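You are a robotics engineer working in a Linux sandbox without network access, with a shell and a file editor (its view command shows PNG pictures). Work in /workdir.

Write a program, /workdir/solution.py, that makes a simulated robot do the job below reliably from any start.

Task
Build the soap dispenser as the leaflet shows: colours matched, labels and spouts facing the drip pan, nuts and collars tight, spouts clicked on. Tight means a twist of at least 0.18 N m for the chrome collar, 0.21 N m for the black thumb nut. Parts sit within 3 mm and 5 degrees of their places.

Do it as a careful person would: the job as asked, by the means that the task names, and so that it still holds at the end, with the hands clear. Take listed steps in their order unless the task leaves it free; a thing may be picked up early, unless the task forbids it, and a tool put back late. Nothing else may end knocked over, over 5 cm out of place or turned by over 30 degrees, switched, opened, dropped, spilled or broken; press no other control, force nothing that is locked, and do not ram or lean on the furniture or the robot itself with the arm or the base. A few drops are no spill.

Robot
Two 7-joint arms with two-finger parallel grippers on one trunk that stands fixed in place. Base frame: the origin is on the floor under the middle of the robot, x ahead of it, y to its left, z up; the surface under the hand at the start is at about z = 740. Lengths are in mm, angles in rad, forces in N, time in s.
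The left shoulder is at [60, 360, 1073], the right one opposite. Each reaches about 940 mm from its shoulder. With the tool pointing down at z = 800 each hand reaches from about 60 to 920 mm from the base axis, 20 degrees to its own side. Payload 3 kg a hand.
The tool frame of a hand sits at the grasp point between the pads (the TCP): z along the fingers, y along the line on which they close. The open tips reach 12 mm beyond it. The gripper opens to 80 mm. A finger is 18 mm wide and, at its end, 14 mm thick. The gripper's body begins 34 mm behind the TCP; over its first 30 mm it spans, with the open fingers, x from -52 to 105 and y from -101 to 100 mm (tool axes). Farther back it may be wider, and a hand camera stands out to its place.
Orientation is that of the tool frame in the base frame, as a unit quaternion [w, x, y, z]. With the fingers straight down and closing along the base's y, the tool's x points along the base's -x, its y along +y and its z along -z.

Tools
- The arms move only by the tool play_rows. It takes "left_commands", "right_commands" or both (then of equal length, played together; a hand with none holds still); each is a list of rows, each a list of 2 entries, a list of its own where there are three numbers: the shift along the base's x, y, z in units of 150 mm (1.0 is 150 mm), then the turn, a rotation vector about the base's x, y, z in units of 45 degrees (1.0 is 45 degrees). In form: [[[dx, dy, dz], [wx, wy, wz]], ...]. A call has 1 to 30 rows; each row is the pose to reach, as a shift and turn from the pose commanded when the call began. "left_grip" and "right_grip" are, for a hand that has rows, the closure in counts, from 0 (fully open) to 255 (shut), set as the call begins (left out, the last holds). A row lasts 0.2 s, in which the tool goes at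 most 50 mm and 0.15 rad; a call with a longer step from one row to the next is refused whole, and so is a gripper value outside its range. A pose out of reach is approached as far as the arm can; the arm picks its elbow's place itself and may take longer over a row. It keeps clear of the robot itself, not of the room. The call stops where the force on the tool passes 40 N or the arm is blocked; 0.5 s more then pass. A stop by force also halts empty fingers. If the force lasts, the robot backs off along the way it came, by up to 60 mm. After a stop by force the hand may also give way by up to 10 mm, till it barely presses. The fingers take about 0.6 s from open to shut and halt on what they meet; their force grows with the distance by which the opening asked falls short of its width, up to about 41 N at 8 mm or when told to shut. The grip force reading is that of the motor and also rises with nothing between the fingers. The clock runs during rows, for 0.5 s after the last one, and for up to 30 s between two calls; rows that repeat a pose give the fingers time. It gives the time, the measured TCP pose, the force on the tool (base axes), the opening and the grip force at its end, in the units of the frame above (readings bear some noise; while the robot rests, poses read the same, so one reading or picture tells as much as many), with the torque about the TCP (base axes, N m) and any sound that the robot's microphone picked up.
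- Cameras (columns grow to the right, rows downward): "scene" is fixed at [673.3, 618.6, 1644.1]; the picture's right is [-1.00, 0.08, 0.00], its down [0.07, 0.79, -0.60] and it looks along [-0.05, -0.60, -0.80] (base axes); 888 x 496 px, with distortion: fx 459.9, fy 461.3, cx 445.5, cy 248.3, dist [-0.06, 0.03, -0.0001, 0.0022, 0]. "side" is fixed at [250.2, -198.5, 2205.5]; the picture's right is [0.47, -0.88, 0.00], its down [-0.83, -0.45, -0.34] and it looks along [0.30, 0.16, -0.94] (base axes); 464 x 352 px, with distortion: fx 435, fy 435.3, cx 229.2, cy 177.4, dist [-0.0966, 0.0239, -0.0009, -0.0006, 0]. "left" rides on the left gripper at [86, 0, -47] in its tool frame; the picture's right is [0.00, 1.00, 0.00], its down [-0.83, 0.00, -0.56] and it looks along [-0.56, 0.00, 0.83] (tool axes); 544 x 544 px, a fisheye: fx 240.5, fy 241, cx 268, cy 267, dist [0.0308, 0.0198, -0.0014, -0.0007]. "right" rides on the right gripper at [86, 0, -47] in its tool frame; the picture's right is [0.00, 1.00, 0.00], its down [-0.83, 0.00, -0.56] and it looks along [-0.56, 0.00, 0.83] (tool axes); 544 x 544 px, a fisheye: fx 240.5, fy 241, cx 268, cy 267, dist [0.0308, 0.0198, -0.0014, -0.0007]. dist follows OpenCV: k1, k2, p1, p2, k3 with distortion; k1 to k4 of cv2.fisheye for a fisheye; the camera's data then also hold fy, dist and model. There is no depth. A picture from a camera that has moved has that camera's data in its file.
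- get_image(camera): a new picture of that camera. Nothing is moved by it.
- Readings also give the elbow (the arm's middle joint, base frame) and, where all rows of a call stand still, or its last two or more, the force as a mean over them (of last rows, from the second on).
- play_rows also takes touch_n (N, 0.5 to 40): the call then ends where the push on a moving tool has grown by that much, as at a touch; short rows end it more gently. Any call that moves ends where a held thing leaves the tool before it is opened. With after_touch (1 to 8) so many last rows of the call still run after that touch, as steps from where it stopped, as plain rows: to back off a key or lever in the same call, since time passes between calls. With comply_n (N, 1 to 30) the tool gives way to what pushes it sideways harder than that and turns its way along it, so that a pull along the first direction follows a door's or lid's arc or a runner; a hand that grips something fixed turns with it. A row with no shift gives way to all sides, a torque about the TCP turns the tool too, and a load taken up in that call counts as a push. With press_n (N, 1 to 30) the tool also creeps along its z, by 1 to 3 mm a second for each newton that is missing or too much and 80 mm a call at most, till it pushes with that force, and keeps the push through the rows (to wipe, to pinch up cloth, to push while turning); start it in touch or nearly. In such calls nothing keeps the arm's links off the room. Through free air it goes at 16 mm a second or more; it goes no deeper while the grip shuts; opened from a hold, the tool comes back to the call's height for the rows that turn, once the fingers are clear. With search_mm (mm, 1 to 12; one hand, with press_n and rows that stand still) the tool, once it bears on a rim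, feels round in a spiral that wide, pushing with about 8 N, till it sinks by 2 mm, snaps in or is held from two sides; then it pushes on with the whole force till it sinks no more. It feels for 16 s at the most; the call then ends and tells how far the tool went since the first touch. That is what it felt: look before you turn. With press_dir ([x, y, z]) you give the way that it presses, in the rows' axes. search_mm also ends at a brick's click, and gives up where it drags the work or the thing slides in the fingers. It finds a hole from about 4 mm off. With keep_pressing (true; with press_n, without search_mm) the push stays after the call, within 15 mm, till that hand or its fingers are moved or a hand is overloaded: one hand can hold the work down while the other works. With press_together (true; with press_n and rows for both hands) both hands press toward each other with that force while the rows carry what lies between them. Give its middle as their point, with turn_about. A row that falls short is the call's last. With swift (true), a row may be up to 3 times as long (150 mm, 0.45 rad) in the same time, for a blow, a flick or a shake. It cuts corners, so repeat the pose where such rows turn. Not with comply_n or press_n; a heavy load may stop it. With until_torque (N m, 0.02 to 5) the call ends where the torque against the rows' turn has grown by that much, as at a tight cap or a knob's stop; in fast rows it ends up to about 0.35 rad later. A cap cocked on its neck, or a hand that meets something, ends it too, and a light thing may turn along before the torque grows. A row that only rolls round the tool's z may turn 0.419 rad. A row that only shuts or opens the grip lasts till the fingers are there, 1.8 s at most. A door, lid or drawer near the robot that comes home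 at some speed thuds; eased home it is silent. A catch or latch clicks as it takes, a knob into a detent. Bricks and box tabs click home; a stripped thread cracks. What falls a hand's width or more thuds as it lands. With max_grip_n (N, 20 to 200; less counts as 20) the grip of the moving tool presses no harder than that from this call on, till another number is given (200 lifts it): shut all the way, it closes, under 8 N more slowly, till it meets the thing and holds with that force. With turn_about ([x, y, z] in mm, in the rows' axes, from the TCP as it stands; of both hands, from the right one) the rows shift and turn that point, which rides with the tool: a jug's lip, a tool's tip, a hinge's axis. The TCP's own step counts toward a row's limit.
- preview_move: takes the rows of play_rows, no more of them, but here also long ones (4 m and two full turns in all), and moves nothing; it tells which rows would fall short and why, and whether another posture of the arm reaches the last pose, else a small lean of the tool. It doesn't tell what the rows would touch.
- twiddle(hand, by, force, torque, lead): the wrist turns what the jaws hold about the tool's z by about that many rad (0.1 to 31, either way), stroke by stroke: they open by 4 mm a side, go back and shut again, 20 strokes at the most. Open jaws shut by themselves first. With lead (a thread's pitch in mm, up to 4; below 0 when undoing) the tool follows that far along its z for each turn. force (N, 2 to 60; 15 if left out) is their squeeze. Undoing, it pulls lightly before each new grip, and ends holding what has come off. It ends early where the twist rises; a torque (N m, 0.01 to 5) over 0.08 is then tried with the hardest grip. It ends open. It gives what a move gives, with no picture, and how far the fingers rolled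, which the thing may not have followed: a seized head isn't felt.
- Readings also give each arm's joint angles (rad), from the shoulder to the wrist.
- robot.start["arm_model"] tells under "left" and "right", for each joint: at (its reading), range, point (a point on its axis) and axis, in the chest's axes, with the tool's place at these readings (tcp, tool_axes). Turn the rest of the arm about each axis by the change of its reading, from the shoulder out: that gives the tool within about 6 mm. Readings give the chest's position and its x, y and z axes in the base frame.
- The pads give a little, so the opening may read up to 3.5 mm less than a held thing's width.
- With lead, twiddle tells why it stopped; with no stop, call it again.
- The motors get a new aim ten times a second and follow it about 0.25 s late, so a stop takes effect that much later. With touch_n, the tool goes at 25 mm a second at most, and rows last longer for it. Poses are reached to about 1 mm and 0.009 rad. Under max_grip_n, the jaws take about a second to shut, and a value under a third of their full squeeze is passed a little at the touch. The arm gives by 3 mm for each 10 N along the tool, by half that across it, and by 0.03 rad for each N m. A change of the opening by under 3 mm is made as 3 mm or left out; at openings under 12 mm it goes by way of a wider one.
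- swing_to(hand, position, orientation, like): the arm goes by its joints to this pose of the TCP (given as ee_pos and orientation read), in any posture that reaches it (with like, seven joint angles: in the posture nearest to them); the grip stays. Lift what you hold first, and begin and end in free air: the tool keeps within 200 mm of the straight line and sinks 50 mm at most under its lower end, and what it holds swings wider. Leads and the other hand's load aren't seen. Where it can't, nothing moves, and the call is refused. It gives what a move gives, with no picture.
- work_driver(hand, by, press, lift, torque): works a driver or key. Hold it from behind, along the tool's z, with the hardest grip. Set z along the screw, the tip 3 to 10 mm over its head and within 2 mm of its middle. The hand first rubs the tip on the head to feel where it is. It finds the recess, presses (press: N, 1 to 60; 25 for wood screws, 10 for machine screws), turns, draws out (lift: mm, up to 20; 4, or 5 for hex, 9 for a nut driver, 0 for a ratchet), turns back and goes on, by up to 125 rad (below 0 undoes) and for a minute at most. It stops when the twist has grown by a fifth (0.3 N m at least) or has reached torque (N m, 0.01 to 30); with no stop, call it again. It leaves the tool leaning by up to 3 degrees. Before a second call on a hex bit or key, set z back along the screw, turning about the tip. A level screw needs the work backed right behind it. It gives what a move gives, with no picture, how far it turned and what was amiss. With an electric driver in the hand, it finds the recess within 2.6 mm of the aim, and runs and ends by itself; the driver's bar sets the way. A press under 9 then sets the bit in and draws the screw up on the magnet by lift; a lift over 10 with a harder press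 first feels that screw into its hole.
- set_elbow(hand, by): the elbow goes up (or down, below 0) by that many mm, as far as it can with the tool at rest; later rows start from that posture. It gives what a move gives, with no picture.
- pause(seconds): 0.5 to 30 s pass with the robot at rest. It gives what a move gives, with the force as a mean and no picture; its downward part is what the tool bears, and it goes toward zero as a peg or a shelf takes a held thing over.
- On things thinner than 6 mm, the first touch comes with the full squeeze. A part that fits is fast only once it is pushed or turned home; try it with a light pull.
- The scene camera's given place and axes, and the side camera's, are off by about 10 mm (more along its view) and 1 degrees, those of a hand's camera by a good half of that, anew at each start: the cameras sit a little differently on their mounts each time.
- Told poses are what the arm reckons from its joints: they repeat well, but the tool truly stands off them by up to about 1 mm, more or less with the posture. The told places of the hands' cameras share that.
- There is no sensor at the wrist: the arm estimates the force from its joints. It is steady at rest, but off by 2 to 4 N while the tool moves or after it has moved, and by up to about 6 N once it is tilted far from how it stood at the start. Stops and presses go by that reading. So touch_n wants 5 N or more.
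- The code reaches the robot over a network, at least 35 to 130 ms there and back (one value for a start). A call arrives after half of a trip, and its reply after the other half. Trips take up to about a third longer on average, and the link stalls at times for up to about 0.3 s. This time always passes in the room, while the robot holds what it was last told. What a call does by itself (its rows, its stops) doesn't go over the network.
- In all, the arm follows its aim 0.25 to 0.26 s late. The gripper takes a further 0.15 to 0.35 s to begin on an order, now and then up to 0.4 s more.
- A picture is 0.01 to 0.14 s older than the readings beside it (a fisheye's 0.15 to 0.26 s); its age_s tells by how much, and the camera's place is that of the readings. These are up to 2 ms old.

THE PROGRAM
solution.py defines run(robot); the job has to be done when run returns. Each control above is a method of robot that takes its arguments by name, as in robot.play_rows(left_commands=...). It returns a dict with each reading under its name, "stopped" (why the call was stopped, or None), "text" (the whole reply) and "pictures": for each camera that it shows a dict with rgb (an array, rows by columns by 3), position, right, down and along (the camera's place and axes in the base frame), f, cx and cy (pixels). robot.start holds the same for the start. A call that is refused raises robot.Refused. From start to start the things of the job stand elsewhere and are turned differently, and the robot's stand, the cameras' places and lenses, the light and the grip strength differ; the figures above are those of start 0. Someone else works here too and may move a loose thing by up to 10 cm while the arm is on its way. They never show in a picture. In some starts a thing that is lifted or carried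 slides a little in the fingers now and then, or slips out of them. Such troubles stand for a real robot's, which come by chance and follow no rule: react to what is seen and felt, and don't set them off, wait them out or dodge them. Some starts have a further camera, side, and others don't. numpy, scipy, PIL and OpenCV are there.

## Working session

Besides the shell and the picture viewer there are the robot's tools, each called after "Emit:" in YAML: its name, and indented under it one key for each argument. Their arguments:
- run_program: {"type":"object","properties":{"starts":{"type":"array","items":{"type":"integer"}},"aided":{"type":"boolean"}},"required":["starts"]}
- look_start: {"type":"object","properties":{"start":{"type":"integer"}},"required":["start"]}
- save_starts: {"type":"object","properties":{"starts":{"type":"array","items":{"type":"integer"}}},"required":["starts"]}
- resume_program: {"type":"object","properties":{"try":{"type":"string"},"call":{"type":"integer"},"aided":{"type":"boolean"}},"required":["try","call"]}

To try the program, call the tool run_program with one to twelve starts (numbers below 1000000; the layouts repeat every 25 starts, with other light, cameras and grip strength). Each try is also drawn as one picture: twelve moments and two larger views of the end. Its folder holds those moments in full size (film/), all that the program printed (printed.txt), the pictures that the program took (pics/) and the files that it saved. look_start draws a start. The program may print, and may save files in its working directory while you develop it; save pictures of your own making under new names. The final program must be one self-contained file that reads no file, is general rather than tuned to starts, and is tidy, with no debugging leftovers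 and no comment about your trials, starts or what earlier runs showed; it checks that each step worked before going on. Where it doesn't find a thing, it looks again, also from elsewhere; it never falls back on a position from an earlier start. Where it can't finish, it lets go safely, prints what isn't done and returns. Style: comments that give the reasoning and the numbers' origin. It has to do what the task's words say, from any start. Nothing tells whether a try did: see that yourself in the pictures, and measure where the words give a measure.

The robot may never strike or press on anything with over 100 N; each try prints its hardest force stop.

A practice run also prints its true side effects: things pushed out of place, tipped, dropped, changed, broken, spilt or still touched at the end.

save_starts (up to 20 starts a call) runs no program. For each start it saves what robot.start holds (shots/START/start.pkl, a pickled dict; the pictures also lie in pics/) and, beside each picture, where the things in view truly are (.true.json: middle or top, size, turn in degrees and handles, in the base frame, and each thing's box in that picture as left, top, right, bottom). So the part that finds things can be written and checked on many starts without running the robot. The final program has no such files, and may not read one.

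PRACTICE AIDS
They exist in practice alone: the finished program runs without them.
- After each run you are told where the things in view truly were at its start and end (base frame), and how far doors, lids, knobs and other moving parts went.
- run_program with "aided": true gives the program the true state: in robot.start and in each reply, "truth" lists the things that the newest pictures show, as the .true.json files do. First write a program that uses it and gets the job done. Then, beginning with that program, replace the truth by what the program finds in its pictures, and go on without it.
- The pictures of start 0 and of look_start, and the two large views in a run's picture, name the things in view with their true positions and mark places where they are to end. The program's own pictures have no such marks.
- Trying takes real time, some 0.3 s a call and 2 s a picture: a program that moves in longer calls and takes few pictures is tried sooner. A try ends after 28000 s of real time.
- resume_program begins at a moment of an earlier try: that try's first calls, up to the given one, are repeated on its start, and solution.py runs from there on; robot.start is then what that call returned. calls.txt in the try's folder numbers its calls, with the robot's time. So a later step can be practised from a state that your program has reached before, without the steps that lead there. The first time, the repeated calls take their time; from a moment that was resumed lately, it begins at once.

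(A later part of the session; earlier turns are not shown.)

View /workdir/v/a.png

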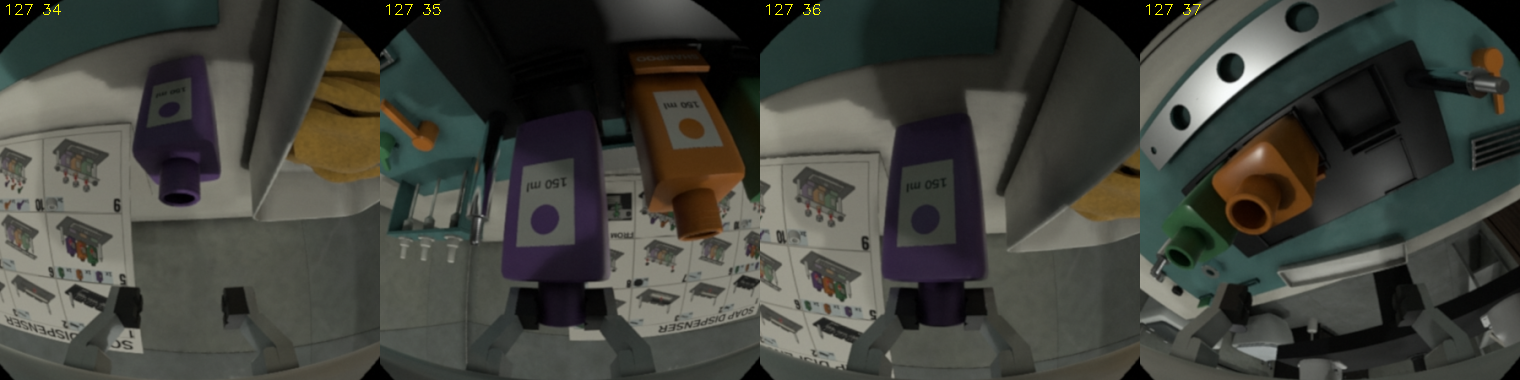

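```bash
cd /workdir && sed -n '271,620p' runs/025_start135/log.txt | grep -v 'check_hold\|ELBOW\|LABEL\|witness' | grep -v '^[0-9|]*     [lr] play [0-9]* [-0-9.,]* d [-0-9.,]* a[0-9.]* F [-0-9.,]* Mz[-0-9.]* j[-0-9.]* q[-0-9.,]* g\(79\|80\)[0-9./]*  $' | cut -c1-190 | sed -n '1,130p'
```

```text
196|380 PRINT pump: it slipped out of the fingers
196|380 LET_GO 
197|382     r play 1 655.4,4.7,912.1 d -0.0,0.0,-0.1 a0.5 F -0.7,-1.2,-1.2 Mz-0.16 j0.087 q0.5,0.5,0.1,-0.1 g20.1/0  
198|384     r play 6 655.2,4.5,976.9 d -0.2,-0.2,-0.2 a0.0 F -2.1,-0.3,0.2 Mz0.03 j0.068 q0.4,0.4,0.1,-0.1 g20.1/0  
198|384 REVIEW 
209|399   base confirm e0.72 d 0.6,0.7 r0.09 782.9,-9.8 pic 59
209|399   fit confirm bar e0.94 d -0.1,0.3,-0.0 r 0.0,-0.0,-0.0 tru -0.4,-0.5,-0.5 pic 59
209|399   fit confirm otile e0.83 d -0.2,-0.2,0.1 r -0.0,0.0,0.4 tru -0.7,-0.4,-0.1 pic 59
209|399   fit confirm gflask e0.75 d 0.1,0.1,-0.2 r -0.0,0.0,0.1 tru -0.0,-0.4,-0.2 pic 59
209|399   fit confirm oflask e0.77 d -0.2,0.1,-0.0 r 0.1,-0.0,-0.4 tru -0.5,-0.1,-0.5 pic 59
209|399   fit confirm pflask e0.70 d -0.4,-0.5,-0.1 r 0.1,-0.1,0.2 tru 0.1,-0.7,-0.5 pic 59
209|399   fit confirm pan e0.83 d -0.1,-0.2,-0.1 r -0.0,-0.0,0.3 tru 0.3,2.4,0.1 pic 59
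209|399 SEARCH review 7s pump None
209|399 SURVEY 
243|459 SEARCH search_table 9s pump None
243|459 REVIEW 
252|485   base confirm e0.75 d -0.0,-0.1 r0.00 782.9,-9.8 pic 77
252|485   fit confirm bar e0.78 d -0.3,0.5,0.0 r -0.0,-0.0,0.3 tru -0.2,-0.6,-0.5 pic 77
252|485   fit confirm otile e0.73 d -0.2,-0.6,0.2 r -0.0,-0.0,0.7 tru -0.7,-0.0,-0.2 pic 77
252|485   fit confirm gflask e0.75 d 0.4,-0.1,0.1 r -0.1,-0.4,0.1 tru -0.3,-0.2,-0.5 pic 77
252|485   fit confirm oflask e0.79 d -0.1,-0.1,-0.0 r 0.0,-0.0,-0.2 tru -0.6,0.1,-0.5 pic 77
252|485   fit confirm pflask e0.71 d -0.6,-0.7,-0.0 r -0.3,-0.0,-0.5 tru 0.2,-0.5,-0.5 pic 77
252|485   fit confirm pan e0.84 d -0.2,-0.5,-0.0 r 0.0,-0.0,0.1 tru 0.3,2.6,0.1 pic 77
252|485 SEARCH review 7s pump 610.8,-10.0,764.7 t89 e0.27 tru 49.2,-15.0,2.3
252|485 INSPECT pump
261|520 SEARCH inspect 2s pump 608.2,49.4,760.8 t84 e0.29 tru 51.8,-74.4,6.2
261|520 PLAN pump 608.2,49.4,760.8 t84  right lean 21>63 w8/24 final cost 12.7
263|529 STRAIGHTEN left -0.6,0.1,-0.0,2.1,0.0,1.0,-0.6 None
264|534     r play 20 613.9,104.9,839.7 d 0.4,-0.1,0.7 a0.3 F -0.3,-0.7,-0.9 Mz0.07 j-0.553 q0.6,1.1,0.2,-0.4 g24.0/0  
265|534   fit approach pump e0.32 d -0.7,0.6,-0.0 r -0.0,0.0,-1.4 tru 52.5,-75.0,6.2 pic 81
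266|535     r play 1 614.4,106.0,830.6 d 0.2,0.5,-0.4 a0.1 F -0.6,0.4,-1.5 Mz0.21 j-0.541 q0.6,1.1,0.2,-0.4 g24.0/0  
267|538     r play 12 613.9,105.4,774.2 d -0.3,-0.1,0.2 a0.1 F -1.0,-1.0,1.2 Mz0.31 j-0.531 q0.6,1.2,0.2,-0.4 g24.0/0  
268|539     r play 1 613.9,105.4,774.2 d 0.0,0.0,0.0 a0.0 F -1.0,-1.0,1.0 Mz0.30 j-0.531 q0.6,1.2,0.2,-0.4 g0.0/23  
269|540     r play 1 613.9,105.4,774.2 d 0.0,0.0,0.0 a0.0 F -1.0,-1.0,1.0 Mz0.30 j-0.531 q0.6,1.2,0.2,-0.4 g24.0/0  
270|542     r play 4 614.4,104.6,838.4 d 0.5,-0.8,-0.8 a0.1 F -0.3,-1.5,-0.8 Mz0.06 j-0.545 q0.6,1.1,0.2,-0.4 g24.0/0  
270|542 PRINT pump: the jaws shut to 0.0 mm, not 8
270|542 LET_GO 
270|542 REVIEW 
271|546     r play 16 520.0,-478.7,1031.0 d 0.0,0.3,1.0 a0.5 F -1.4,1.8,-0.4 Mz0.13 j-0.236 q-0.1,-0.2,-0.2,-0.0 g24.0/0  
280|563   base confirm e0.74 d -0.2,-0.8 r0.06 782.7,-10.6 pic 85
280|563   fit confirm gflask e0.69 d -0.2,-0.6,0.0 r -0.0,-0.1,0.2 tru 0.3,0.3,-0.5 pic 85
280|563   fit confirm pan e0.84 d -0.4,-0.3,0.0 r -0.0,-0.0,-0.0 tru 0.6,2.4,0.0 pic 85
280|563 SEARCH review 7s pump None
280|563 SURVEY 
298|598 STRAIGHTEN left -0.4,0.1,-0.2,2.1,0.0,1.0,-0.6 None
313|619 SEARCH search_table 8s pump None
313|619 REVIEW 
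323|649   base confirm e0.72 d 0.0,-1.0 r-0.03 782.9,-10.8 pic 103
323|649   fit confirm gflask e0.69 d -0.0,0.2,0.4 r -0.1,0.0,0.3 tru 0.0,0.5,-1.0 pic 103
323|649   fit confirm pan e0.82 d -0.5,-0.5,0.0 r 0.0,-0.0,-0.0 tru 0.6,2.7,0.0 pic 103
323|649 SEARCH review 5s pump 605.1,-12.0,768.7 t85 e0.27 tru 54.9,-13.0,-1.7
323|649 INSPECT pump
326|662 STRAIGHTEN left -0.6,0.1,-0.0,2.1,0.0,1.0,-0.6 None
332|674 SEARCH inspect 1s pump None
332|674 PRINT pump: it is not where it was
332|674 LET_GO 
332|674 REVIEW 
343|700   base confirm e0.73 d 0.0,0.1 r0.03 783.0,-10.7 pic 110
343|700   fit confirm bar e0.66 d 1.1,-0.7,-0.0 r 0.0,-0.0,0.1 tru -1.6,0.5,-0.5 pic 110
343|700   fit confirm otile e0.69 d 0.2,0.3,-0.0 r 0.0,-0.1,0.3 tru -1.2,0.1,-0.2 pic 110
343|700   fit confirm oflask e0.71 d -0.7,0.6,0.2 r 0.1,0.1,-0.1 tru -0.1,0.5,-0.9 pic 110
343|700   fit confirm pan e0.84 d -0.3,-0.4,-0.0 r 0.0,-0.0,-0.0 tru 0.5,2.6,0.1 pic 110
343|700 SEARCH review 2s pump None
343|700 SURVEY 
380|755 SEARCH search_table 10s pump 635.2,-326.0,764.8 t84 e0.30 tru 222.8,-24.0,47.2
380|755 INSPECT pump
387|788 STRAIGHTEN left -0.6,0.1,-0.0,2.1,0.0,1.0,-0.6 None
391|795 SEARCH inspect 2s pump None
391|795 PRINT pump: it is not where it was
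391|795 LET_GO 
391|795 REVIEW 
404|826   fit confirm grid e0.67 d 0.1,0.3,0.1 r -0.0,0.0,-1.8 tru 0.0,-0.5,-0.1 pic 134
404|826   fit confirm pspout e0.74 d 0.5,0.4,0.1 r 0.0,0.0,0.6  pic 134
404|826 SEARCH review 7s pump 754.4,-160.9,767.4 t82 e0.37 tru -94.4,135.9,-0.4
404|826 INSPECT pump
413|861 SEARCH inspect 5s pump 745.8,-114.5,768.9 t84 e0.26 tru -85.8,89.5,-1.9
413|861 PLAN pump 745.8,-114.5,768.9 t84  None
413|861 PLAN pump 745.8,-114.5,768.9 t84  None
413|861 PLAN pump 745.8,-114.5,768.9 t84  None
413|861 PLAN pump 745.8,-114.5,768.9 t84  None
413|861 PLAN pump 745.8,-114.5,768.9 t84  None
413|861 PLAN pump 745.8,-114.5,768.9 t84  None
413|861 PLAN pump 745.8,-114.5,768.9 t84  None
413|861 PLAN pump 745.8,-114.5,768.9 t84  None
413|861 PLAN pump 745.8,-114.5,768.9 t84  None
413|861 PLAN pump 745.8,-114.5,768.9 t84  None
413|861 PLAN pump 745.8,-114.5,768.9 t84  None
413|861 PLAN pump 745.8,-114.5,768.9 t84  None
413|861 PLAN pump 745.8,-114.5,768.9 t84  None
413|861 PLAN pump 745.8,-114.5,768.9 t84  None
413|861 PLAN pump 745.8,-114.5,768.9 t84  None
413|861 PLAN pump 745.8,-114.5,768.9 t84  None
413|861 PLAN pump 745.8,-114.5,768.9 t84  None
413|861 PLAN pump 745.8,-114.5,768.9 t84  None
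414|875     r play 23 697.5,-107.4,841.6 d -0.3,0.4,0.5 a0.3 F -1.6,-0.6,-2.4 Mz0.00 j0.538 q0.4,0.6,-0.0,-0.2 g17.4/0  
415|875   fit approach pump e0.24 d -0.0,-0.8,0.0 r 0.0,0.0,-0.7 tru -85.8,90.3,-1.9 pic 138
416|876     r play 1 698.1,-108.4,833.4 d 0.3,-0.6,0.3 a0.5 F -1.5,-0.2,-1.2 Mz0.24 j0.532 q0.4,0.7,-0.0,-0.2 g17.4/0  
417|879     r play 12 698.4,-107.0,776.0 d 0.6,0.8,-0.1 a0.3 F -1.8,-0.6,0.1 Mz0.07 j0.557 q0.4,0.8,-0.0,-0.2 g17.4/0  
418|880     r play 1 698.5,-107.0,776.0 d 0.1,-0.0,-0.0 a0.4 F -1.5,-0.9,0.4 Mz0.26 j0.562 q0.4,0.8,-0.0,-0.2 g3.0/31  
419|882     r play 5 697.8,-107.0,871.9 d -0.7,-0.0,0.5 a0.3 F -1.9,-1.4,1.0 Mz0.14 j0.534 q0.4,0.6,-0.0,-0.2 g0.0/22 5 (right hand): the held thing left the tool; the commanded  
419|882 PRINT pump: it slipped out of the fingers
419|882 LET_GO 
420|883     r play 1 697.9,-107.0,871.6 d 0.1,0.0,-0.3 a0.0 F -2.1,-0.9,0.8 Mz0.06 j0.534 q0.4,0.6,-0.0,-0.2 g15.9/0  
421|885     r play 6 697.9,-107.5,936.7 d 0.0,-0.5,0.1 a0.0 F -0.8,-0.4,-1.5 Mz0.19 j0.511 q0.4,0.5,-0.0,-0.2 g15.9/0  
421|885 REVIEW 
422|887     r play 9 519.0,-478.5,1030.0 d -1.0,0.5,-0.0 a0.3 F -0.7,-1.0,-0.4 Mz0.00 j-0.218 q-0.0,-0.2,-0.2,-0.0 g15.9/0  
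433|910 STRAIGHTEN left -0.5,0.1,-0.1,2.1,0.0,1.0,-0.6 None
435|914   base confirm e0.01 d -0.0,1.0 r-0.15 782.9,-9.8 pic 143
435|914   fit confirm bar e0.87 d 0.3,-0.7,0.0 r 0.0,-0.0,0.1 tru -0.8,0.6,-0.5 pic 143
435|914   fit confirm otile e-0.13 d -0.0,1.1,0.0 r -0.0,-0.0,0.1 tru -22.9,-4.7,6.8 pic 143
435|914   fit confirm gflask e0.07 d -0.4,0.4,-0.1 r 0.0,0.0,0.3 tru -12.6,-8.6,2.5 pic 143
435|914   fit confirm oflask e-0.04 d 0.0,0.5,0.1 r 0.0,0.0,-0.3 tru -21.8,-8.4,2.2 pic 143
435|914   fit confirm pflask e0.02 d -0.2,0.2,-0.1 r 0.0,-0.0,0.1 tru -29.2,-7.3,2.4 pic 143
435|914   fit confirm pan e0.70 d -0.8,-0.1,-0.0 r 0.0,-0.0,-0.1 tru -0.1,2.3,0.1 pic 143
435|914   fit confirm ospout e0.73 d -0.7,-1.6,-0.1 r -0.0,-0.0,-0.3 tru 0.7,0.6,-0.6 pic 143
435|914 SEARCH review 31s otile None; pump 608.1,-30.6,760.8 t84 e0.37 ; gflask 770.5,52.9,819.0 t6 e0.65 ; oflask None; pflask 753.8,-90.4,819.3 t6 e0.70 
435|914 INSPECT pump
443|965 SEARCH inspect 3s pump None
443|965 PRINT pump: it is not where it was
443|965 LET_GO 
443|965 EXP RESULT pump later 606 s
443|965 REVIEW 
453|990   base confirm e0.07 d -2.1,-1.3 r-0.26 780.8,-12.1 pic 150
453|990   fit confirm bar e0.83 d 0.1,-0.4,0.1 r -0.0,-0.0,0.1 tru -0.6,0.3,-0.6 pic 150
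453|990   fit confirm gflask e0.73 d -0.0,0.3,0.3 r -0.0,-0.0,-0.7 tru -0.5,-0.3,-1.3 pic 150
453|990   fit confirm pflask e0.62 d 0.1,-0.4,0.0 r 0.0,0.1,-0.2 tru 0.0,0.7,-1.3 pic 150
453|990   fit confirm pan e0.75 d -1.1,-0.3,0.0 r 0.0,-0.0,-0.1 tru 0.2,2.5,0.0 pic 150
453|990 SEARCH review 18s otile None; pump None; oflask 762.3,-19.1,819.1 t6 e0.74 tru -0.3,0.1,-1.1
453|990 SURVEY 
483|1049 SEARCH search_table 16s otile 731.3,-15.6,774.1 t0 e0.47 tru -5.3,1.6,6.9; pump None
```

```bash
cd /workdir && grep -h 'SEARCH \(inspect\|review\|search_table\) [0-9]*s pump [0-9]' runs/02[345]_*/log.txt | sed 's/^[0-9|]* //' | awk '{print $2,$5,$6,$7,$9}' | sort -k1,1 -k4,4 | column -t | head -120
```

```text
bash: column: command not found
```

```bash
cd /workdir && cat src/34_world.py
```

```text
# --------------------------------------------------------------------------------------------
# The robot's picture of the bench: which part is where.
# --------------------------------------------------------------------------------------------

# Doubts for fit(), in mm and degrees along and about x, y and z.
FLAT = (6, 6, 0.1, 0.05, 0.05, 8)          # it lies flat and may only have slid
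FREE = (6, 6, 4, 6, 6, 8)
SNUG = (1.2, 1.2, 0.3, 0.3, 0.3, 1.5)      # it sits in its place, which leaves it a little play
CLOSE_UP = (9, 7, 5, 4, 3, 2, 1.5)         # reaches for fit(), in pixels, when the camera is near


class Part:
    def __init__(self, kind, colour=None, y=0.0):
        self.kind, self.shape, self.y = KINDS[kind], KINDS[kind].shape, y
        self.tone = colour or self.kind.tone
        self.name = f"{colour} {kind}" if colour else kind
        self.T = None                      # its pose; None while that isn't known
        self.last = None                   # where it was last known to be
        self.host = self.on_host = None    # the part that it goes on, and its place in that one's frame
        self.fitted = False                # whether the hand felt it go into its place
        self.felt = False                  # whether it had to feel round for that, which drags the base along
        self.placed = self.tight = False   # whether it was seen there, and is screwed or clicked fast
        self.thread = THREADS[kind].sink if kind in THREADS else 0.0
        self.turned = 0.0                  # how far it has been screwed on
        self.leeway = 3.0                  # of the 5 degrees that the task allows; the rest is for the eye's error
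        self.retried = False               # whether its place has been measured anew
        self.misses = []                   # tool poses with which something went wrong
        self.ghosts = []                   # places where the fingers did not find it
        self.lose()

    def lose(self):
        self.last, self.T, self.placed = self.last if self.T is None else self.T, None, False
        self.views = []                    # the pictures that its pose is from
        self.inspected = False             # whether those were taken from close by, from several sides
        # Until its label is found: for each place where that may be, what was seen there.
        self.faces = None if self.kind.label is None else np.zeros((4, 2))

    def find(self, T, views):
        """Of the poses with the same outline, the one is taken that is turned least from the last."""
        self.T, self.views = min(T @ self.kind.likes, key=lambda like: 0 if self.last is None else apart(like, self.last)[1]), views

    def off(self, T):
        """By how much a pose differs from the part's own, where that is most."""
        return np.linalg.norm(place(T, self.kind.skin) - place(self.T, self.kind.skin), axis=1).max()

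    @property
    def done(self):
        return self.placed and (self.tight and abs(self.yaw) < self.leeway if self.kind.name == "spout" else self.tight or not self.thread)

    @property
    def yaw(self):
        """How far it is turned from its place."""
        return wrap(self.kind.fold * heading((inverse(self.seat) @ self.T)[:3, 0])) / max(self.kind.fold, 1)

    @property
    def seat(self):
        """Its place; until it is tight, on top of its thread."""
        host = self.host.T if self.host.placed else self.host.seat
        if self.host.kind.name == "flask":                       # it may stand a little askew in its pocket
            host = pose(host[:3, 3], self.host.seat[:3, :3])
        return host @ self.on_host @ shift(0, 0, 0 if self.tight else self.thread)

    @property
    def sits(self):
        """Whether it is in its place as nearly as pictures tell; a thread may still be undone."""
        x, y, z = place(inverse(self.seat), self.T[:3, 3])
        return self.upright and np.hypot(x, y) < 2.5 and -2.5 - self.thread * (not self.tight) < z < 2.5 and abs(self.yaw) < 4 and self.faces is None

    @property
    def upright(self):
        return self.T[2, 2] > np.cos(np.radians(4))

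    @property
    def middle(self):
        return place(self.T, self.kind.middle)

    @property
    def solids(self):
        return self.shape.solids.at(self.T)


class World:
    def __init__(self):
        self.mat = types.SimpleNamespace(shape=mat_shape(), T=None)
        self.bench = bench_shape().solids
        self.leaflet, self.base, self.pan, self.grid, self.bar = map(Part, ("leaflet", "base", "pan", "grid", "bar"))
        self.tiles, self.flasks, self.spouts = ([Part(kind, colour, y) for colour, y in POCKETS.items()]
                                                for kind in ("tile", "flask", "spout"))
        self.pumps, self.collars = ([Part(kind) for _ in POCKETS] for kind in ("pump", "collar"))
        self.nuts = [Part("nut"), Part("nut")]
        # In the order in which they are looked for: what is easy to tell comes first.
        self.parts = [self.base, self.bar, self.leaflet, *self.tiles, *self.pumps, *self.flasks, self.pan,
                      self.grid, *self.spouts, *self.nuts, *self.collars]
        self.reliefs = {}

    def known(self, *without):
        return [part for part in self.parts if part.T is not None and part not in without]

    def solids(self, *without):
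        return sum((part.solids for part in self.known(*without)), self.bench.at(self.mat.T))

    @contextlib.contextmanager
    def supposing(self, poses):
        """For a while, take parts to be at other poses, or (None) not to be there at all."""
        before = {part: part.T for part in poses}
        for part in poses:
            part.T = poses[part]
        yield
        for part in poses:
            part.T = before[part]

    def loose(self, *without):
        return [part for part in self.known(self.leaflet, *without) if not part.placed]

    def holders(self, part):
        """The part's poses in the free holders for its kind."""
        poses = [self.mat.T @ shift(at) for at in HOLDERS.get(part.kind.name, ())]
        return [T for T in poses if all(np.linalg.norm(other.middle - place(T, part.kind.middle)) > 25 for other in self.known(part))]

    def locked(self, part):
        """Whether a part is held fast by a thread or a click, its own or that of a part over it."""
        over = {"flask": self.nuts, "bar": self.nuts, "pump": [collar for collar in self.collars if collar.host is part.host]}
        return any(other.tight for other in over.get(part.kind.name, [part]))

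    def relief(self, *without):
        """The relief of all that is known; that of the bench and the last one made are kept."""
        key = b"".join(part.T.tobytes() for part in self.known(*without))
        if self.reliefs.get("key") != key:
            if self.reliefs.get("mat") is not self.mat.T:
                self.reliefs.update(mat=self.mat.T, bench=Relief(self.bench.at(self.mat.T)).z)
            loose = sum((part.solids for part in self.known(*without)), Solids())
            self.reliefs.update(key=key, all=Relief(loose, self.reliefs["bench"]))
        return self.reliefs["all"]

    def ground(self, *without):
        """The height on which a thing may rest at given points: the relief without its slits and thin walls."""
        level = cv2.morphologyEx(self.relief(*without).z, cv2.MORPH_CLOSE, np.ones((9, 9)))
        level = cv2.morphologyEx(level, cv2.MORPH_OPEN, np.ones((11, 11)))
        return Relief(Solids(), np.maximum(level, TABLE)).at

    def best_views(self, part, T, views, count=6):
        """The views that show a part at this pose largest."""
        others, points = self.solids(part), place(T, part.shape.edges[::len(part.shape.edges) // 12 + 1, :3])
        worth = [(view.sees(points) & ~others.hide(points, view.eye, -1)).mean()
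                 / np.linalg.norm(points.mean(0) - view.eye) ** 2 for view in views]
        return [views[k] for k in np.argsort(worth)[::-1][:count] if worth[k] > 0.1 * max(worth)]

    def witness(self, part, T, views):
        """From 0 for no sign of a part at this pose to 1 for every edge in its place; and how much
        of its edges is in view, in points as seen from 200 mm."""
        others = self.solids(part)
        agreement, weight = np.sum([(0, 0)] + [view.evidence(part.shape, T, others, part.tone) for view in views], axis=0)
        return agreement / (weight + 3), weight

    def evidence(self, part, T, views):
        return self.witness(part, T, views)[0]

    def refine(self, part, T, views, doubt, reaches=(5, 4, 3, 2, 1.5), frame=None):
        """Fit a part from a guess some mm off. The doubts are about its middle, or in the given
        frame. Gives (evidence, pose)."""
        others = self.solids(part)
        if part.tone in HUES and doubt[0] > 3:                   # the edge of a colour is found from farther off
            T = fit(part.shape, T, views, others, doubt, shift(place(T, part.kind.middle)), (14, 10, 7), part.tone)
        T = fit(part.shape, T, views, others, doubt, shift(place(T, part.kind.middle)) if frame is None else frame, reaches)
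        return self.evidence(part, T, views), T

    def refine_swivelled(self, part, T, most, *arguments):
        """The same for a part that may have swivelled by up to so much, more than one fit can follow.
        A flask's outline tells its turn only faintly, so for it a swivel has to fit clearly better."""
        fits = {degrees: self.refine(part, T @ turn(Z, degrees), *arguments) for degrees in range(-most, most + 1, 3)}
        return fits[max(fits, key=lambda degrees: fits[degrees][0] - 0.04 * (degrees != 0 and part in self.flasks))]

    def refine_perched(self, part, views):
        """The pose of the pan or the grid if it is caught on the rim round its place, else None.
        It has then slid towards one end, which is some 5 mm up, and its middle is half of that."""
        guesses = [np.eye(4)] + [shift(0, end * y, 2.3) @ turn(X, end * 1.4) for end in (1, -1) for y in range(0, 19, 3)]
        evidence, T = max((self.refine(part, part.seat @ guess, views, FREE) for guess in guesses), key=lambda result: result[0])
        up = place(T, part.kind.middle)[2] - place(part.seat, part.kind.middle)[2]
        return T if evidence > 0.8 * part.kind.seen and up > 1.4 else None

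    def move(self, part, T):
        """Note that a part has moved, with all that sits on it."""
        for other in self.known():
            if other.placed and other.host is part:
                self.move(other, T @ inverse(part.T) @ other.T)
        part.T = T

    def refine_base(self, views):
        """Fit the base together with all that sits on it, which hides much of it. Gives (evidence, pose)."""
        whole, placed = Shape(), [part for part in self.known() if part.placed]
        for part in placed:
            whole.join(part.shape, inverse(self.base.T) @ part.T)
        others = self.solids(*placed)
        T = fit(whole, self.base.T, views, others, FLAT, reaches=CLOSE_UP)
        agreement, weight = np.sum([view.evidence(whole, T, others) for view in views], axis=0)
        return agreement / (weight + 3), T

    def label_shares(self, part, views):
        """For each place where a part's label may be: how much of it was seen bare, and at all."""
        shares, others = np.zeros((4, 2)), self.solids(part)
        for (k, face), view in itertools.product(enumerate(part.T @ part.kind.likes), views):
            points = place(face, part.kind.label)
            sight = view.eye - points.mean((0, 1))
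            square_on, uv, points = -face[:3, 0] @ unit(sight), view.project(points), points.reshape(-1, 3)
            weight = (view.sees(points) & ~others.hide(points, view.eye, 3)) * square_on * 200 ** 2 / (sight @ sight)
            if part.kind.name == "flask" and square_on > 0.25:
                shares[k] += np.mean(weight * sample(view.tones[part.tone], uv).ravel() / 255), weight.mean()
            elif part.kind.name == "tile" and weight.min() > 0.9:                # only close-ups show its letters
                # White letters make the colour's paleness go up and down along the row: by 0.045 or
                # more, against 0.02 on a bare face.
                rgb = sample(view.image, uv).mean(0)
                paleness = rgb.min(1) / (rgb.max(1) + 1)
                rough = np.std(paleness - ndimage.gaussian_filter1d(paleness, 3))
                shares[k] += weight.mean() * np.array([np.exp(-(rough / 0.027) ** 2), 1])
        return shares

    def find_label(self, part, views):
        """Turn a part's pose to put the label where it is likeliest. That is sure once the label is
        seen, or three of its four places are seen bare."""
        likes = part.kind.likes
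        bare, weight = (faces := part.faces + self.label_shares(part, views)).T
        # A label shows under a sixth of the flask's colour; a bare face, even with glare, over a quarter.
        share = np.where(weight > 0.08, bare / (weight + 1e-9), 0.23)
        turned = np.array([apart(part.T @ like, part.T if part.last is None else part.last)[1] for like in likes])
        best = likes[np.argmin(share + 1e-5 * turned)]
        part.T, part.faces = part.T @ best, faces[[np.abs(likes - best @ like).sum((1, 2)).argmin() for like in likes]]
        if share.min() < 0.2 or (share > 0.26).sum() == 3:
            part.faces = None

    def examine(self, part, T, views, ground):
        """Fit a part as lying flat and, on uneven ground, also as leaning. Gives (evidence, pose)."""
        skin, middle = place(T, part.kind.skin), place(T, part.kind.middle)
        heights = ground(middle + (skin - middle) * 1.2)
        heights = heights[heights < skin[:, 2].min() + 25]
        if not len(heights):
            return 0.0, T
        results = [self.refine_resting(part, shift(0, 0, z - skin[:, 2].min()) @ T, views, ground, FLAT)
                   for z in {np.percentile(heights, share, method="nearest") for share in (30, 70)}]
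        if np.ptp(heights) > 3:
            results.append(self.refine_resting(part, settle(part.kind, T, ground), views, ground))
        if part.last is not None and (self.relief(part).at(skin) - ground(skin)).max() > 3:      # it fell on thin walls
            results.append(self.refine_resting(part, settle(part.kind, T, self.relief(part).at), views, ground))
        return max(results, key=lambda result: result[0])

    def refine_resting(self, part, T, views, ground, doubt=FREE):
        """Fit a part that has to end on the ground, neither over nor in it, and leaning by under 50
        degrees. A fit that is free in all six ways has to do a little better than a flat one."""
        evidence, T = self.refine(part, T, views, doubt)
        skin, rest = place(T, part.kind.skin), part.kind.nearest_rest(T)
        under, lean = self.relief(part).at(skin, 1), angle_between(rest[2, :3], T[2, :3])
        if doubt is FREE and lean < 12 and np.ptp(under) < 1:    # there is nothing for it to lean on
            T = part.kind.levelled(T)
            return self.refine_resting(part, raised(T, under[0] - place(T, part.kind.skin)[:, 2].min()), views, ground, FLAT)
        floating, sunk = np.percentile(skin[:, 2] - under, 1), np.percentile(ground(skin, -3) - skin[:, 2], 98)
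        return evidence - 0.02 * (doubt is FREE) - 0.03 * max(floating - 2, 0) - 0.08 * max(sunk - 2, 0) - (lean > 50), T

    def polish(self, part, evidence, T, views, ground):
        """A fit can catch on the wrong edges: try again from around it while that helps."""
        for _ in range(3):
            rest = part.kind.nearest_rest(T)
            R, middle = T @ inverse(rest), place(T, part.kind.middle)
            along, across = np.ptp(place(rest, part.kind.skin), axis=0)[:2] / 12 + 4
            hops = [shift(k * along, 0, 0) for k in (1, -1)] + [shift(0, k * across, 0) for k in (1, -1)]
            if part.kind.looks or rest[2, 2] < 0.9:
                hops += [turn(Z, k * min(25, 800 / part.kind.radius)) for k in (1, -1)]
            if abs(rest[2, 2]) < 0.5:      # from above, the two ends of what lies look much alike
                hops.append(turn(Z, 180))
            level = shift(middle) @ swing(R[:3, 2], Z) @ pose(axes=R[:3, :3])
            results = [self.examine(part, level @ hop @ pose(axes=rest[:3, :3]) @ shift(-part.kind.middle), views, ground)
                       for hop in hops]
            if R[2, 2] < 0.99:
                results += [self.refine_resting(part, about(middle, turn(axis, k)) @ T, views, ground)
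                            for axis in (X, Y) for k in (0, 10, -10)]
            if part is self.bar:           # its sides and two of its holes also fit one hole further on
                results += [self.refine_resting(part, T @ shift(0, k * PITCH, 0), views, ground) for k in (1, -1)]
            best = max(results, key=lambda result: result[0])
            if best[0] < evidence + 0.015:
                break
            evidence, T = best
        return evidence, T

    def caught(self, part, views):
        """Fits for a part that was last over a holder or its own place: in it, or caught on top of it."""
        entry = part.kind.entry
        for T in self.holders(part) + ([part.seat] if part.host and part.host.placed else []):
            if np.linalg.norm((T - part.last)[:2, 3]) < 100 and (near := self.best_views(part, T, views)):
                for height, doubt in ((0, FLAT), (0, FREE), (entry / 2, FREE), (entry, FREE)):
                    evidence, fitted = self.refine(part, raised(T, height), near, doubt)
                    # An empty place has some edges like the part's own, so it takes more to count.
                    yield evidence - 0.05 - 0.03 * (doubt is FREE), fitted, near

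    def search(self, parts, views, low, high, strict=1.0):
        """Look for lost parts between two corners (x, y); those that are found get their pose."""
        ground = self.ground()
        flat = Layers(views, low, high, ground)
        # A part that leans on a step has its foot on the lower ground beside it.
        lowest = lambda cells: ndimage.minimum_filter(ground(cells), 29)
        stepped = Layers(views, low, high, lowest)
        by_a_step = np.ptp([f(flat.cells[..., 2], 15) for f in (ndimage.minimum_filter, ndimage.maximum_filter)], axis=0) > 3
        for part in parts:
            kind, results = part.kind, []

            def merit(result):
                evidence, T, _ = result
                return evidence - 0.06 * sum(np.linalg.norm(place(T, kind.middle) - ghost) < 8 for ghost in part.ghosts)

            def consider(layers, rest, count, fitter, allowed=True):
                span = 360 if rest[2, 2] ** 2 < 0.99 else 360 / kind.looks if kind.looks else 1
                # The turn between two tries moves the part's end by under two cells.
                yaws = np.arange(0, span, min(200 / kind.radius, 12))
                seeds = [seed for seed in layers.find(part.shape, rest, yaws, part.tone, 14, allowed)
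                         if not self.collides(part, seed[1], 0.12)]
                for score, T in seeds[:count]:
                    near = self.best_views(part, T, views)
                    if near and score > 0.4 * seeds[0][0]:
                        evidence, T = fitter(part, T, near, ground)
                        if not self.collides(part, T):
                            # It is likeliest upright, and not on top of something else.
                            perched = place(T, kind.skin)[:, 2].min() > TABLE + MAT + 3
                            results.append((evidence - 0.03 * (1 - T[2, 2]) - 0.12 * perched * (part.last is None), T, near))
                results.sort(key=merit, reverse=True)

            if part.last is not None and (near := self.best_views(part, part.last, views)):
                evidence, T = self.refine_resting(part, part.last, near, ground)
                results += [] if self.collides(part, T) else [(evidence, T, near)]
            for rest in kind.unheld:
                consider(flat, rest, 4 if rest[2, 2] > 0.9 else 2, self.examine)
            if not results or merit(results[0]) < kind.seen + 0.15:
                if kind.radius < 45:
                    for degrees, axis in itertools.product((22, 44, 66), (X, -X, Y, -Y) if kind.looks else (X,)):
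                        consider(stepped, kind.resting(turn(axis, degrees)), 2, self.refine_resting, by_a_step)
                else:                      # a long part may bridge two things as high as the base
                    consider(flat, raised(kind.unheld[0], 12), 2, self.examine)
            if results and results[0][0] > 0.5 * kind.seen:
                results[0] = *self.polish(part, *results[0], ground), results[0][2]
            if part.last is not None:
                results += self.caught(part, views)
            if results and merit(best := max(results, key=merit)) > strict * kind.seen:
                part.find(*best[1:])

    def collides(self, part, T, share=0.04):
        """Whether more than a share of a part at this pose would be inside others, or it is off the table."""
        bench = self.bench.at(self.mat.T)
        others = sum((other.solids for other in self.known(part)), bench.only(slice(2, None)))
        skin = place(T, part.kind.skin[::len(part.kind.skin) // 150 + 1])
        on_table = bench.only([0]).distance(np.r_[skin.mean(0)[:2], TABLE - 1][None])[0] < 0
        distance = others.distance(skin)
        middles = np.reshape([other.middle for other in self.known(part)], (-1, 3))
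        swallows = (part.shape.solids.at(T).distance(middles) < -4).any()
        return not on_table or swallows or (distance < -1).mean() > share or (distance < 1).mean() > 0.4 + share

    def find_mat(self, views):
        """Roughly, as the place where a teal rectangle of its size fits best. Gives how well, up to 1."""
        cells = np.stack(np.meshgrid(np.arange(350, 1250, 5.0), np.arange(-950, 950, 5.0), [TABLE + MAT], indexing="ij"), -1)[:, :, 0]
        teal, total = np.zeros((2, *cells.shape[:2]), np.float32)
        for view in views:
            weight = view.sees(cells.reshape(-1, 3), 4).reshape(total.shape) * (400 / np.linalg.norm(cells - view.eye, axis=-1)) ** 4
            teal, total = teal + weight * sample(view.tones["teal"], view.project(cells)) / 255, total + weight
        teal, best = (teal / (total + 0.003)).astype(np.float32), 0
        patch = np.stack(np.meshgrid(*[np.arange(-460, 461, 5.0)] * 2, [-1], indexing="ij"), -1).reshape(-1, 3)
        for yaw in range(-15, 16, 3):
            distance = self.mat.shape.solids.at(turn(Z, yaw)).distance(patch).reshape(185, 185)
            # Teal counts most just inside the rim, and against it just outside.
            pattern = np.where(distance < 0, 1 + 2 * (distance > -25), -3 * (distance < 25))
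            score = cv2.filter2D(teal, -1, (pattern / pattern[distance < 0].sum()).astype(np.float32), borderType=cv2.BORDER_CONSTANT)
            if score.max() > best:
                best, self.mat.T = score.max(), shift(cells.reshape(-1, 3)[score.argmax()]) @ turn(Z, yaw)
        return best

    def find_leaflet(self, views):
        """Its print, slid down the slope to the table, falls on the line of its foot."""
        behind = place(self.mat.T, (260, 0, 80))
        views = [view for view in views if np.linalg.norm(view.project(behind) - view.centre) < 190]
        x, y, z = place(inverse(self.mat.T), triangulate(views)).T
        foot = x - (z + MAT) / np.tan(np.radians(60))
        keep = (foot > 150) & (foot < 300) & (z > 10) & (np.abs(y) < 400)
        if keep.sum() > 20:
            slope, at_middle = siegelslopes(foot[keep], y[keep])
            middle = np.percentile(y[keep & (np.abs(foot - slope * y - at_middle) < 4)], [1, 99]).mean()
            self.leaflet.T = self.mat.T @ shift(at_middle + slope * middle, middle, -MAT) @ turn(Z, -np.degrees(np.arctan(slope)))


def settle(kind, T, ground):
    """Let a part down onto uneven ground: tip it, with its top kept in place, while its middle sinks."""
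    skin = kind.skin[::len(kind.skin) // 400 + 1]
    top = place(T, kind.middle)
    top[2] = place(T, skin)[:, 2].max()
    for limit in (0.15, 0.15, 0.08, 0.03):
        points = place(T, skin)
        arm, room = points - points.mean(0), points[:, 2] - ground(points)
        keep = room > -12                  # what is higher than that stands beside it, not under it
        if not keep.any():
            break
        sink, *tip = linprog([1, 0, 0], -np.c_[room * 0 + 1, arm[:, 1], -arm[:, 0]][keep], room[keep],
                             bounds=[(None, None), (-limit, limit), (-limit, limit)]).x
        T = about(np.r_[top[:2], points[:, 2].mean()] if limit < 0.1 else top, screw(np.r_[0, 0, 0, tip, 0])) @ T
        T = shift(0, 0, points[:, 2].mean() + sink - place(T, skin)[:, 2].mean()) @ T
    return T
```

```bash
cd /workdir && grep -h 'SEARCH \(inspect\|review\|search_table\) [0-9]*s pump [0-9]' runs/02[345]_*/log.txt | sed 's/^[0-9|]* //' | awk '{split($9,a,","); d=sqrt(a[1]^2+a[2]^2+a[3]^2); printf "%s %s %s %s\n", $2,$7,$6,(d<6?"ok":"BAD" int(d))}' | sort -k1,1 -k2,2 | awk '{printf "%s%s", ($1!=p?"\n"$1": ":""), $2"/"$3"/"$4" "; p=$1}'
```

```text
inspect: e0.26/t84/BAD123 e0.28/t83/BAD62 e0.29/t84/BAD90 e0.38/t88/BAD100 e0.40/t84/BAD680 e0.41/t84/BAD677 e0.44/t99/ok e0.46/t85/BAD688 e0.51/t84/ok e0.56/t84/ok e0.57/t84/ok e0.58/t84/ok e0.59/t84/ok e0.59/t84/ok e0.60/t84/ok e0.60/t84/ok e0.60/t84/ok e0.61/t84/ok e0.61/t84/ok e0.61/t84/ok e0.61/t84/ok e0.61/t84/ok e0.63/t84/ok e0.63/t84/ok e0.63/t84/ok e0.64/t83/ok e0.64/t84/ok e0.64/t84/ok e0.64/t84/ok e0.67/t84/ok e0.68/t0/ok e0.68/t84/ok e0.73/t84/ok 
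review: e0.22/t84/BAD229 e0.26/t84/BAD130 e0.27/t85/BAD56 e0.27/t89/BAD51 e0.29/t84/BAD11 e0.31/t86/BAD186 e0.33/t84/BAD101 e0.34/t84/BAD687 e0.36/t84/BAD58 e0.36/t84/BAD681 e0.37/t82/BAD165 e0.40/t84/BAD689 e0.57/t84/ok e0.58/t84/ok e0.59/t84/ok e0.61/t84/ok e0.61/t84/ok e0.62/t84/ok e0.62/t84/ok e0.62/t84/ok e0.63/t84/ok e0.63/t84/ok e0.64/t0/ok e0.64/t84/ok e0.64/t84/ok e0.65/t84/ok e0.65/t84/ok e0.65/t84/ok e0.66/t84/ok e0.72/t84/ok 
search_table: e0.24/t84/BAD666 e0.25/t84/BAD665 e0.25/t97/BAD234 e0.26/t83/BAD179 e0.26/t84/BAD230 e0.26/t84/BAD243 e0.27/t84/BAD93 e0.28/t84/BAD92 e0.30/t84/BAD229 e0.34/t84/BAD62 e0.39/t84/BAD788 e0.57/t84/ok 
```

```bash
cd /workdir && cat dev/n1.py; cat src/32_search.py; for s in 131 135 139; do echo == $s; grep 'EXP\|SEARCH.*pump' runs/025_start$s/log.txt | cut -c1-150 | tail -12; grep 'confirm.*pic' runs/025_start$s/log.txt | awk '{print $1,$NF}' | uniq | tail -9 | tr '\n' ' '; done
```

```text
# offline: search again for a dropped part in recorded pictures.  run part-index first last x y
exec(open('/workdir/dev/rec.py').read())
import sys
for a in sys.argv[1:]:
    run,name,first,last,x,y=a.split(':'); first,last,x,y=map(int,(first,last,x,y))
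    R=Run(run); w=R.w; f=[f for f in R.fits if f[2]<=last][-1]; R.state(f); R.job.steps()
    for p in w.parts: p.placed=p.T is not None and (p is w.base or p.host is not None and p.host.T is not None and np.linalg.norm((p.host.T@p.on_host-p.T)[:3,3])<15)
    part=[p for p in w.parts if name in p.name and p.T is None][0]; part.last=shift(x,y,850); views=[R.view(n) for n in range(first,last+1)]; t0=time.time()
    w.search([part],views,np.array([x,y])-200.,np.array([x,y])+200.,0.3)
    print(a,'None' if part.T is None else ('e%.2f'%w.evidence(part,part.T,part.views),part.middle.round(1).tolist(),part.T[:3,2].round(2).tolist()),'%.0fs'%(time.time()-t0),[(t['centre'],t['tilt']) for t in R.truth(last) if name in t['name']],flush=True)


def distance_to(cells):
    """For each cell of a map, how far the nearest of the marked cells is."""
    return cv2.distanceTransform((~cells).astype(np.uint8), cv2.DIST_L2, 5)


class Relief:
    """The height of the topmost solid over each square millimetre of the table."""

    LOW, SIZE = np.array([380, -900]), np.array([800, 1700])

    def __init__(self, solids, under=None):
        self.z = np.zeros(self.SIZE, np.float32) if under is None else under.copy()
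        for k, (frame, half) in enumerate(zip(solids.frames, solids.halves)):
            span = np.abs(frame[:2, :3]) @ half + 1
            x, y = (np.arange(*np.clip([int(c - s - low), int(c + s - low) + 2], 0, size))
                    for c, s, low, size in zip(frame[:2, 3], span, self.LOW, self.SIZE))
            if len(x) and len(y):
                cells = self.z[x[0]:x[-1] + 1, y[0]:y[-1] + 1]
                tops = np.stack(np.meshgrid(x + self.LOW[0], y + self.LOW[1], [2000.0], indexing="ij"), -1).reshape(-1, 3)
                enter, leave = solids.only([k]).cut(tops, tops - 2000 * Z, 0)
                np.maximum(cells, np.where(enter < leave, 2000 * (1 - enter), 0).reshape(cells.shape), out=cells)
        self.widened = {0: self.z}

    def at(self, points, margin=0):
        """The greatest height within the margin of each point; for a margin below 0, the least."""
        if margin not in self.widened:
            disc = cv2.getStructuringElement(cv2.MORPH_ELLIPSE, (2 * abs(margin) + 1,) * 2)
            self.widened[margin] = (cv2.dilate if margin > 0 else cv2.erode)(self.z, disc)
        x, y = (np.clip(points[..., k] - self.LOW[k] + 0.5, 0, self.SIZE[k] - 1).astype(np.int32) for k in (0, 1))
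        return self.widened[margin][x, y]


class Layers:
    """The views laid onto surfaces at given heights over the ground, to find things by their top view.

    An edge that truly lies at such a height falls on the same cells in all views, and others don't.
    A cell holds the edge's strength and its doubled direction as a complex number.
    """

    STEP = 2.0

    def __init__(self, views, low, high, ground):
        self.views, self.low, self.levels = views, np.array(low, float), {}
        self.cells = np.stack(np.meshgrid(*(np.arange(a, b, self.STEP) for a, b in zip(low, high)), [0.0], indexing="ij"), -1)[:, :, 0]
        self.cells[..., 2] = ground(self.cells)
        z = self.cells[..., 2].astype(np.float32)
        self.even = cv2.morphologyEx(z, cv2.MORPH_GRADIENT, np.ones((3, 3))) < 3

    def level(self, height, tone):
        if height not in self.levels:
            size = self.cells.shape[:2]
            edges, tones, total = np.zeros(size, np.complex64), np.zeros((len(TONES), *size), np.float32), np.zeros(size, np.float32)
            for view in self.views:
                first, last = (np.clip((view.eye[:2] + d - self.low) / self.STEP, 0, size).astype(int) for d in ((-480, -380), (480, 380)))
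                if (last - first).min() < 8:
                    continue
                window = np.s_[first[0]:last[0], first[1]:last[1]]
                points = self.cells[window] + height * Z
                few = points[2::4, 2::4]
                distance = np.linalg.norm(view.eye - few, axis=-1)
                weight = view.sees(few.reshape(-1, 3), 4).reshape(distance.shape) * (200 * np.maximum(view.eye[2] - few[..., 2], 0) / distance ** 2) ** 2
                weight = cv2.resize(weight.astype(np.float32), points.shape[1::-1])
                uv = view.project(points).astype(np.float32)
                image = sample(view.image, uv)
                gx, gy = cv2.Sobel(image, -1, 0, 1, scale=0.25), cv2.Sobel(image, -1, 1, 0, scale=0.25)
                xx, yy, xy = (cv2.transform(a * b, np.ones((1, 3))) for a, b in ((gx, gx), (gy, gy), (gx, gy)))
                edges[window] += weight * (xx - yy + 2j * xy) / (xx + yy + (8 * view.grain) ** 2)
                for k, name in enumerate(TONES):
                    tones[k][window] += weight * sample(view.tones[name], uv)
                total[window] += weight
            total += 0.1
            self.levels[height] = edges * self.even / total, (tones / total).astype(np.uint8)
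        edges, tones = self.levels[height]
        if tone:
            edges = edges * cv2.dilate(tones[TONES.index(tone)], np.ones((5, 5))) / np.float32(255)
        return [cv2.GaussianBlur(np.ascontiguousarray(c), (0, 0), 0.6) for c in (edges.real, edges.imag)]

    def find(self, shape, rest, yaws, tone, count, allowed=True):
        """The best places for a shape that rests so, as (score, pose), best first."""
        eye = np.array([3.0, 2.0, 1e4])
        points, tangent, *_ = shape.contour(rest, eye)
        keep = (np.abs(tangent[:, 2]) < 0.5) & ~shape.solids.at(rest).hide(points, eye)
        every = max(1, keep.sum() // 50)
        points, tangent = points[keep][::every], tangent[keep][::every]
        middle = (points.min(0) + points.max(0)) / 2 * [1, 1, 0]
        # Heights are put in steps of 4 mm, and only the five commonest are used.
        heights = 4 * np.round(points[:, 2] / 4)
        values, counts = np.unique(heights, return_counts=True)
        values = values[np.argsort(-counts)[:5]]
        heights = values[np.abs(heights[:, None] - values).argmin(1)]
        pad = int(np.linalg.norm((points - middle)[:, :2], axis=1).max() / self.STEP) + 2
        maps = {h: [np.pad(c, pad) for c in self.level(h, tone)] for h in values}
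        n, m = self.even.shape
        best, best_yaw = np.zeros((n, m), np.float32), np.zeros((n, m), np.float32)
        for yaw in yaws:
            score = np.zeros((n, m), np.float32)
            cells = np.round(place(turn(Z, yaw), points - middle)[:, :2] / self.STEP).astype(int) + pad
            for (i, j), angle, h in zip(cells, 2 * (np.arctan2(tangent[:, 1], tangent[:, 0]) + np.radians(yaw)), heights):
                for layer, factor in zip(maps[h], (-np.cos(angle), -np.sin(angle))):
                    cv2.scaleAdd(layer[i:i + n, j:j + m], factor / len(cells), score, score)
            best_yaw[score > best] = yaw
            np.maximum(best, score, out=best)
        peaks = np.argwhere((best == cv2.dilate(best, np.ones((9, 9)))) & (best > 0.04) & allowed)
        peaks = peaks[np.argsort(-best[tuple(peaks.T)])[:count]]
        floor = ndimage.median_filter(self.cells[..., 2], 3)
        return [(float(best[i, j]), shift(*self.cells[i, j, :2], floor[i, j]) @ turn(Z, best_yaw[i, j]) @ shift(-middle) @ rest)
                for i, j in peaks]


def triangulate(views):
    """Points of print and other texture that two of the views both show."""
    sift, points = cv2.SIFT_create(contrastThreshold=0.02), [np.zeros((0, 3))]
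    found = [(view, *sift.detectAndCompute(np.clip(view.image.mean(-1), 0, 255).astype(np.uint8), None)) for view in views]
    for (a, spots_a, marks_a), (b, spots_b, marks_b) in itertools.combinations(found, 2):
        pairs = [m for m, second in cv2.BFMatcher().knnMatch(marks_a, marks_b, 2) if m.distance < 0.8 * second.distance]
        ray_a = a.rays(np.reshape([spots_a[m.queryIdx].pt for m in pairs], (-1, 2))) @ a.T[:3, :3].T
        ray_b = b.rays(np.reshape([spots_b[m.trainIdx].pt for m in pairs], (-1, 2))) @ b.T[:3, :3].T
        normal, between_eyes = np.cross(ray_a, ray_b), b.eye - a.eye
        sine = np.linalg.norm(normal, axis=1) + 1e-9
        depth = (np.cross(between_eyes, ray_b) * normal).sum(1) / sine ** 2
        # Sight lines have to meet, at a fair angle, and beyond the fingers.
        good = (np.abs(normal @ between_eyes) < 1.5 * sine) & (sine > 0.14) & (depth > 130)
        points.append(a.eye + (ray_a * depth[:, None])[good])
    return np.concatenate(points)
== 131
489|1058 SEARCH review 6s pump None
527|1124 SEARCH search_table 6s pump None
539|1151 SEARCH review 6s pump 638.2,-297.8,764.7 t84 e0.22 tru 219.8,-47.2,47.3
550|1189 SEARCH inspect 2s pump None
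560|1208 SEARCH review 4s pump None
595|1265 SEARCH search_table 5s pump None
606|1288 SEARCH review 4s pump None
642|1350 SEARCH search_table 9s pump 627.6,-346.8,766.9 t97 e0.25 tru 230.4,1.8,45.1
649|1378 SEARCH inspect 2s pump None
659|1397 SEARCH review 4s pump None
697|1460 SEARCH search_table 8s pump None
709|1489 SEARCH review 5s pump None
363|793 95 388|850 104 433|932 123 489|1058 146 539|1151 167 560|1208 175 606|1288 194 659|1397 217 709|1489 238 == 135
435|914 SEARCH review 31s otile None; pump 608.1,-30.6,760.8 t84 e0.37 ; gflask 770.5,52.9,819.0 t6 e0.65 ; oflask None; pflask 753.8,-90.4,819.3 t6 e
443|965 SEARCH inspect 3s pump None
443|965 EXP RESULT pump later 606 s
453|990 SEARCH review 18s otile None; pump None; oflask 762.3,-19.1,819.1 t6 e0.74 tru -0.3,0.1,-1.1
483|1049 SEARCH search_table 16s otile 731.3,-15.6,774.1 t0 e0.47 tru -5.3,1.6,6.9; pump None
507|1124 SEARCH review 9s pump None; oflask None
539|1181 SEARCH search_table 11s pump None; oflask 770.8,-16.5,817.9 t5 e0.39 tru -8.8,-2.5,0.1
555|1233 SEARCH review 6s pump None; oflask None
592|1293 SEARCH search_table 11s pump None; oflask None
601|1326 SEARCH review 6s pump 664.0,-8.3,768.9 t84 e0.29 tru -2.0,-0.7,11.1; oflask None
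648|1424 SEARCH review 13s pump None; oflask None
681|1486 SEARCH search_table 11s pump None; oflask None
323|649 103 343|700 110 404|826 134 435|914 143 453|990 150 507|1124 173 555|1233 194 601|1326 214 648|1424 235 == 139
476|1028 SEARCH inspect 3s pump None
486|1052 SEARCH review 7s pump None
524|1122 SEARCH search_table 9s pump None
532|1147 SEARCH review 3s pump 624.1,-305.3,764.7 t84 e0.26 tru 11.9,130.3,3.3
542|1175 SEARCH inspect 1s pump None
552|1195 SEARCH review 3s pump 638.9,-233.4,764.7 t84 e0.36 tru -2.9,58.4,3.3
561|1222 SEARCH inspect 3s pump 630.3,-275.5,774.3 t88 e0.38 tru 5.7,100.5,-6.3
584|1280 SEARCH review 6s pump None
624|1352 SEARCH search_table 6s pump None
639|1393 SEARCH review 6s pump None
674|1455 SEARCH search_table 9s pump 633.8,-267.2,764.7 t84 e0.28 tru 2.2,92.2,3.3
684|1489 SEARCH inspect 1s pump None
311|675 84 358|778 104 376|831 111 431|937 132 486|1052 153 532|1147 172 552|1195 179 584|1280 188 639|1393 209 
```

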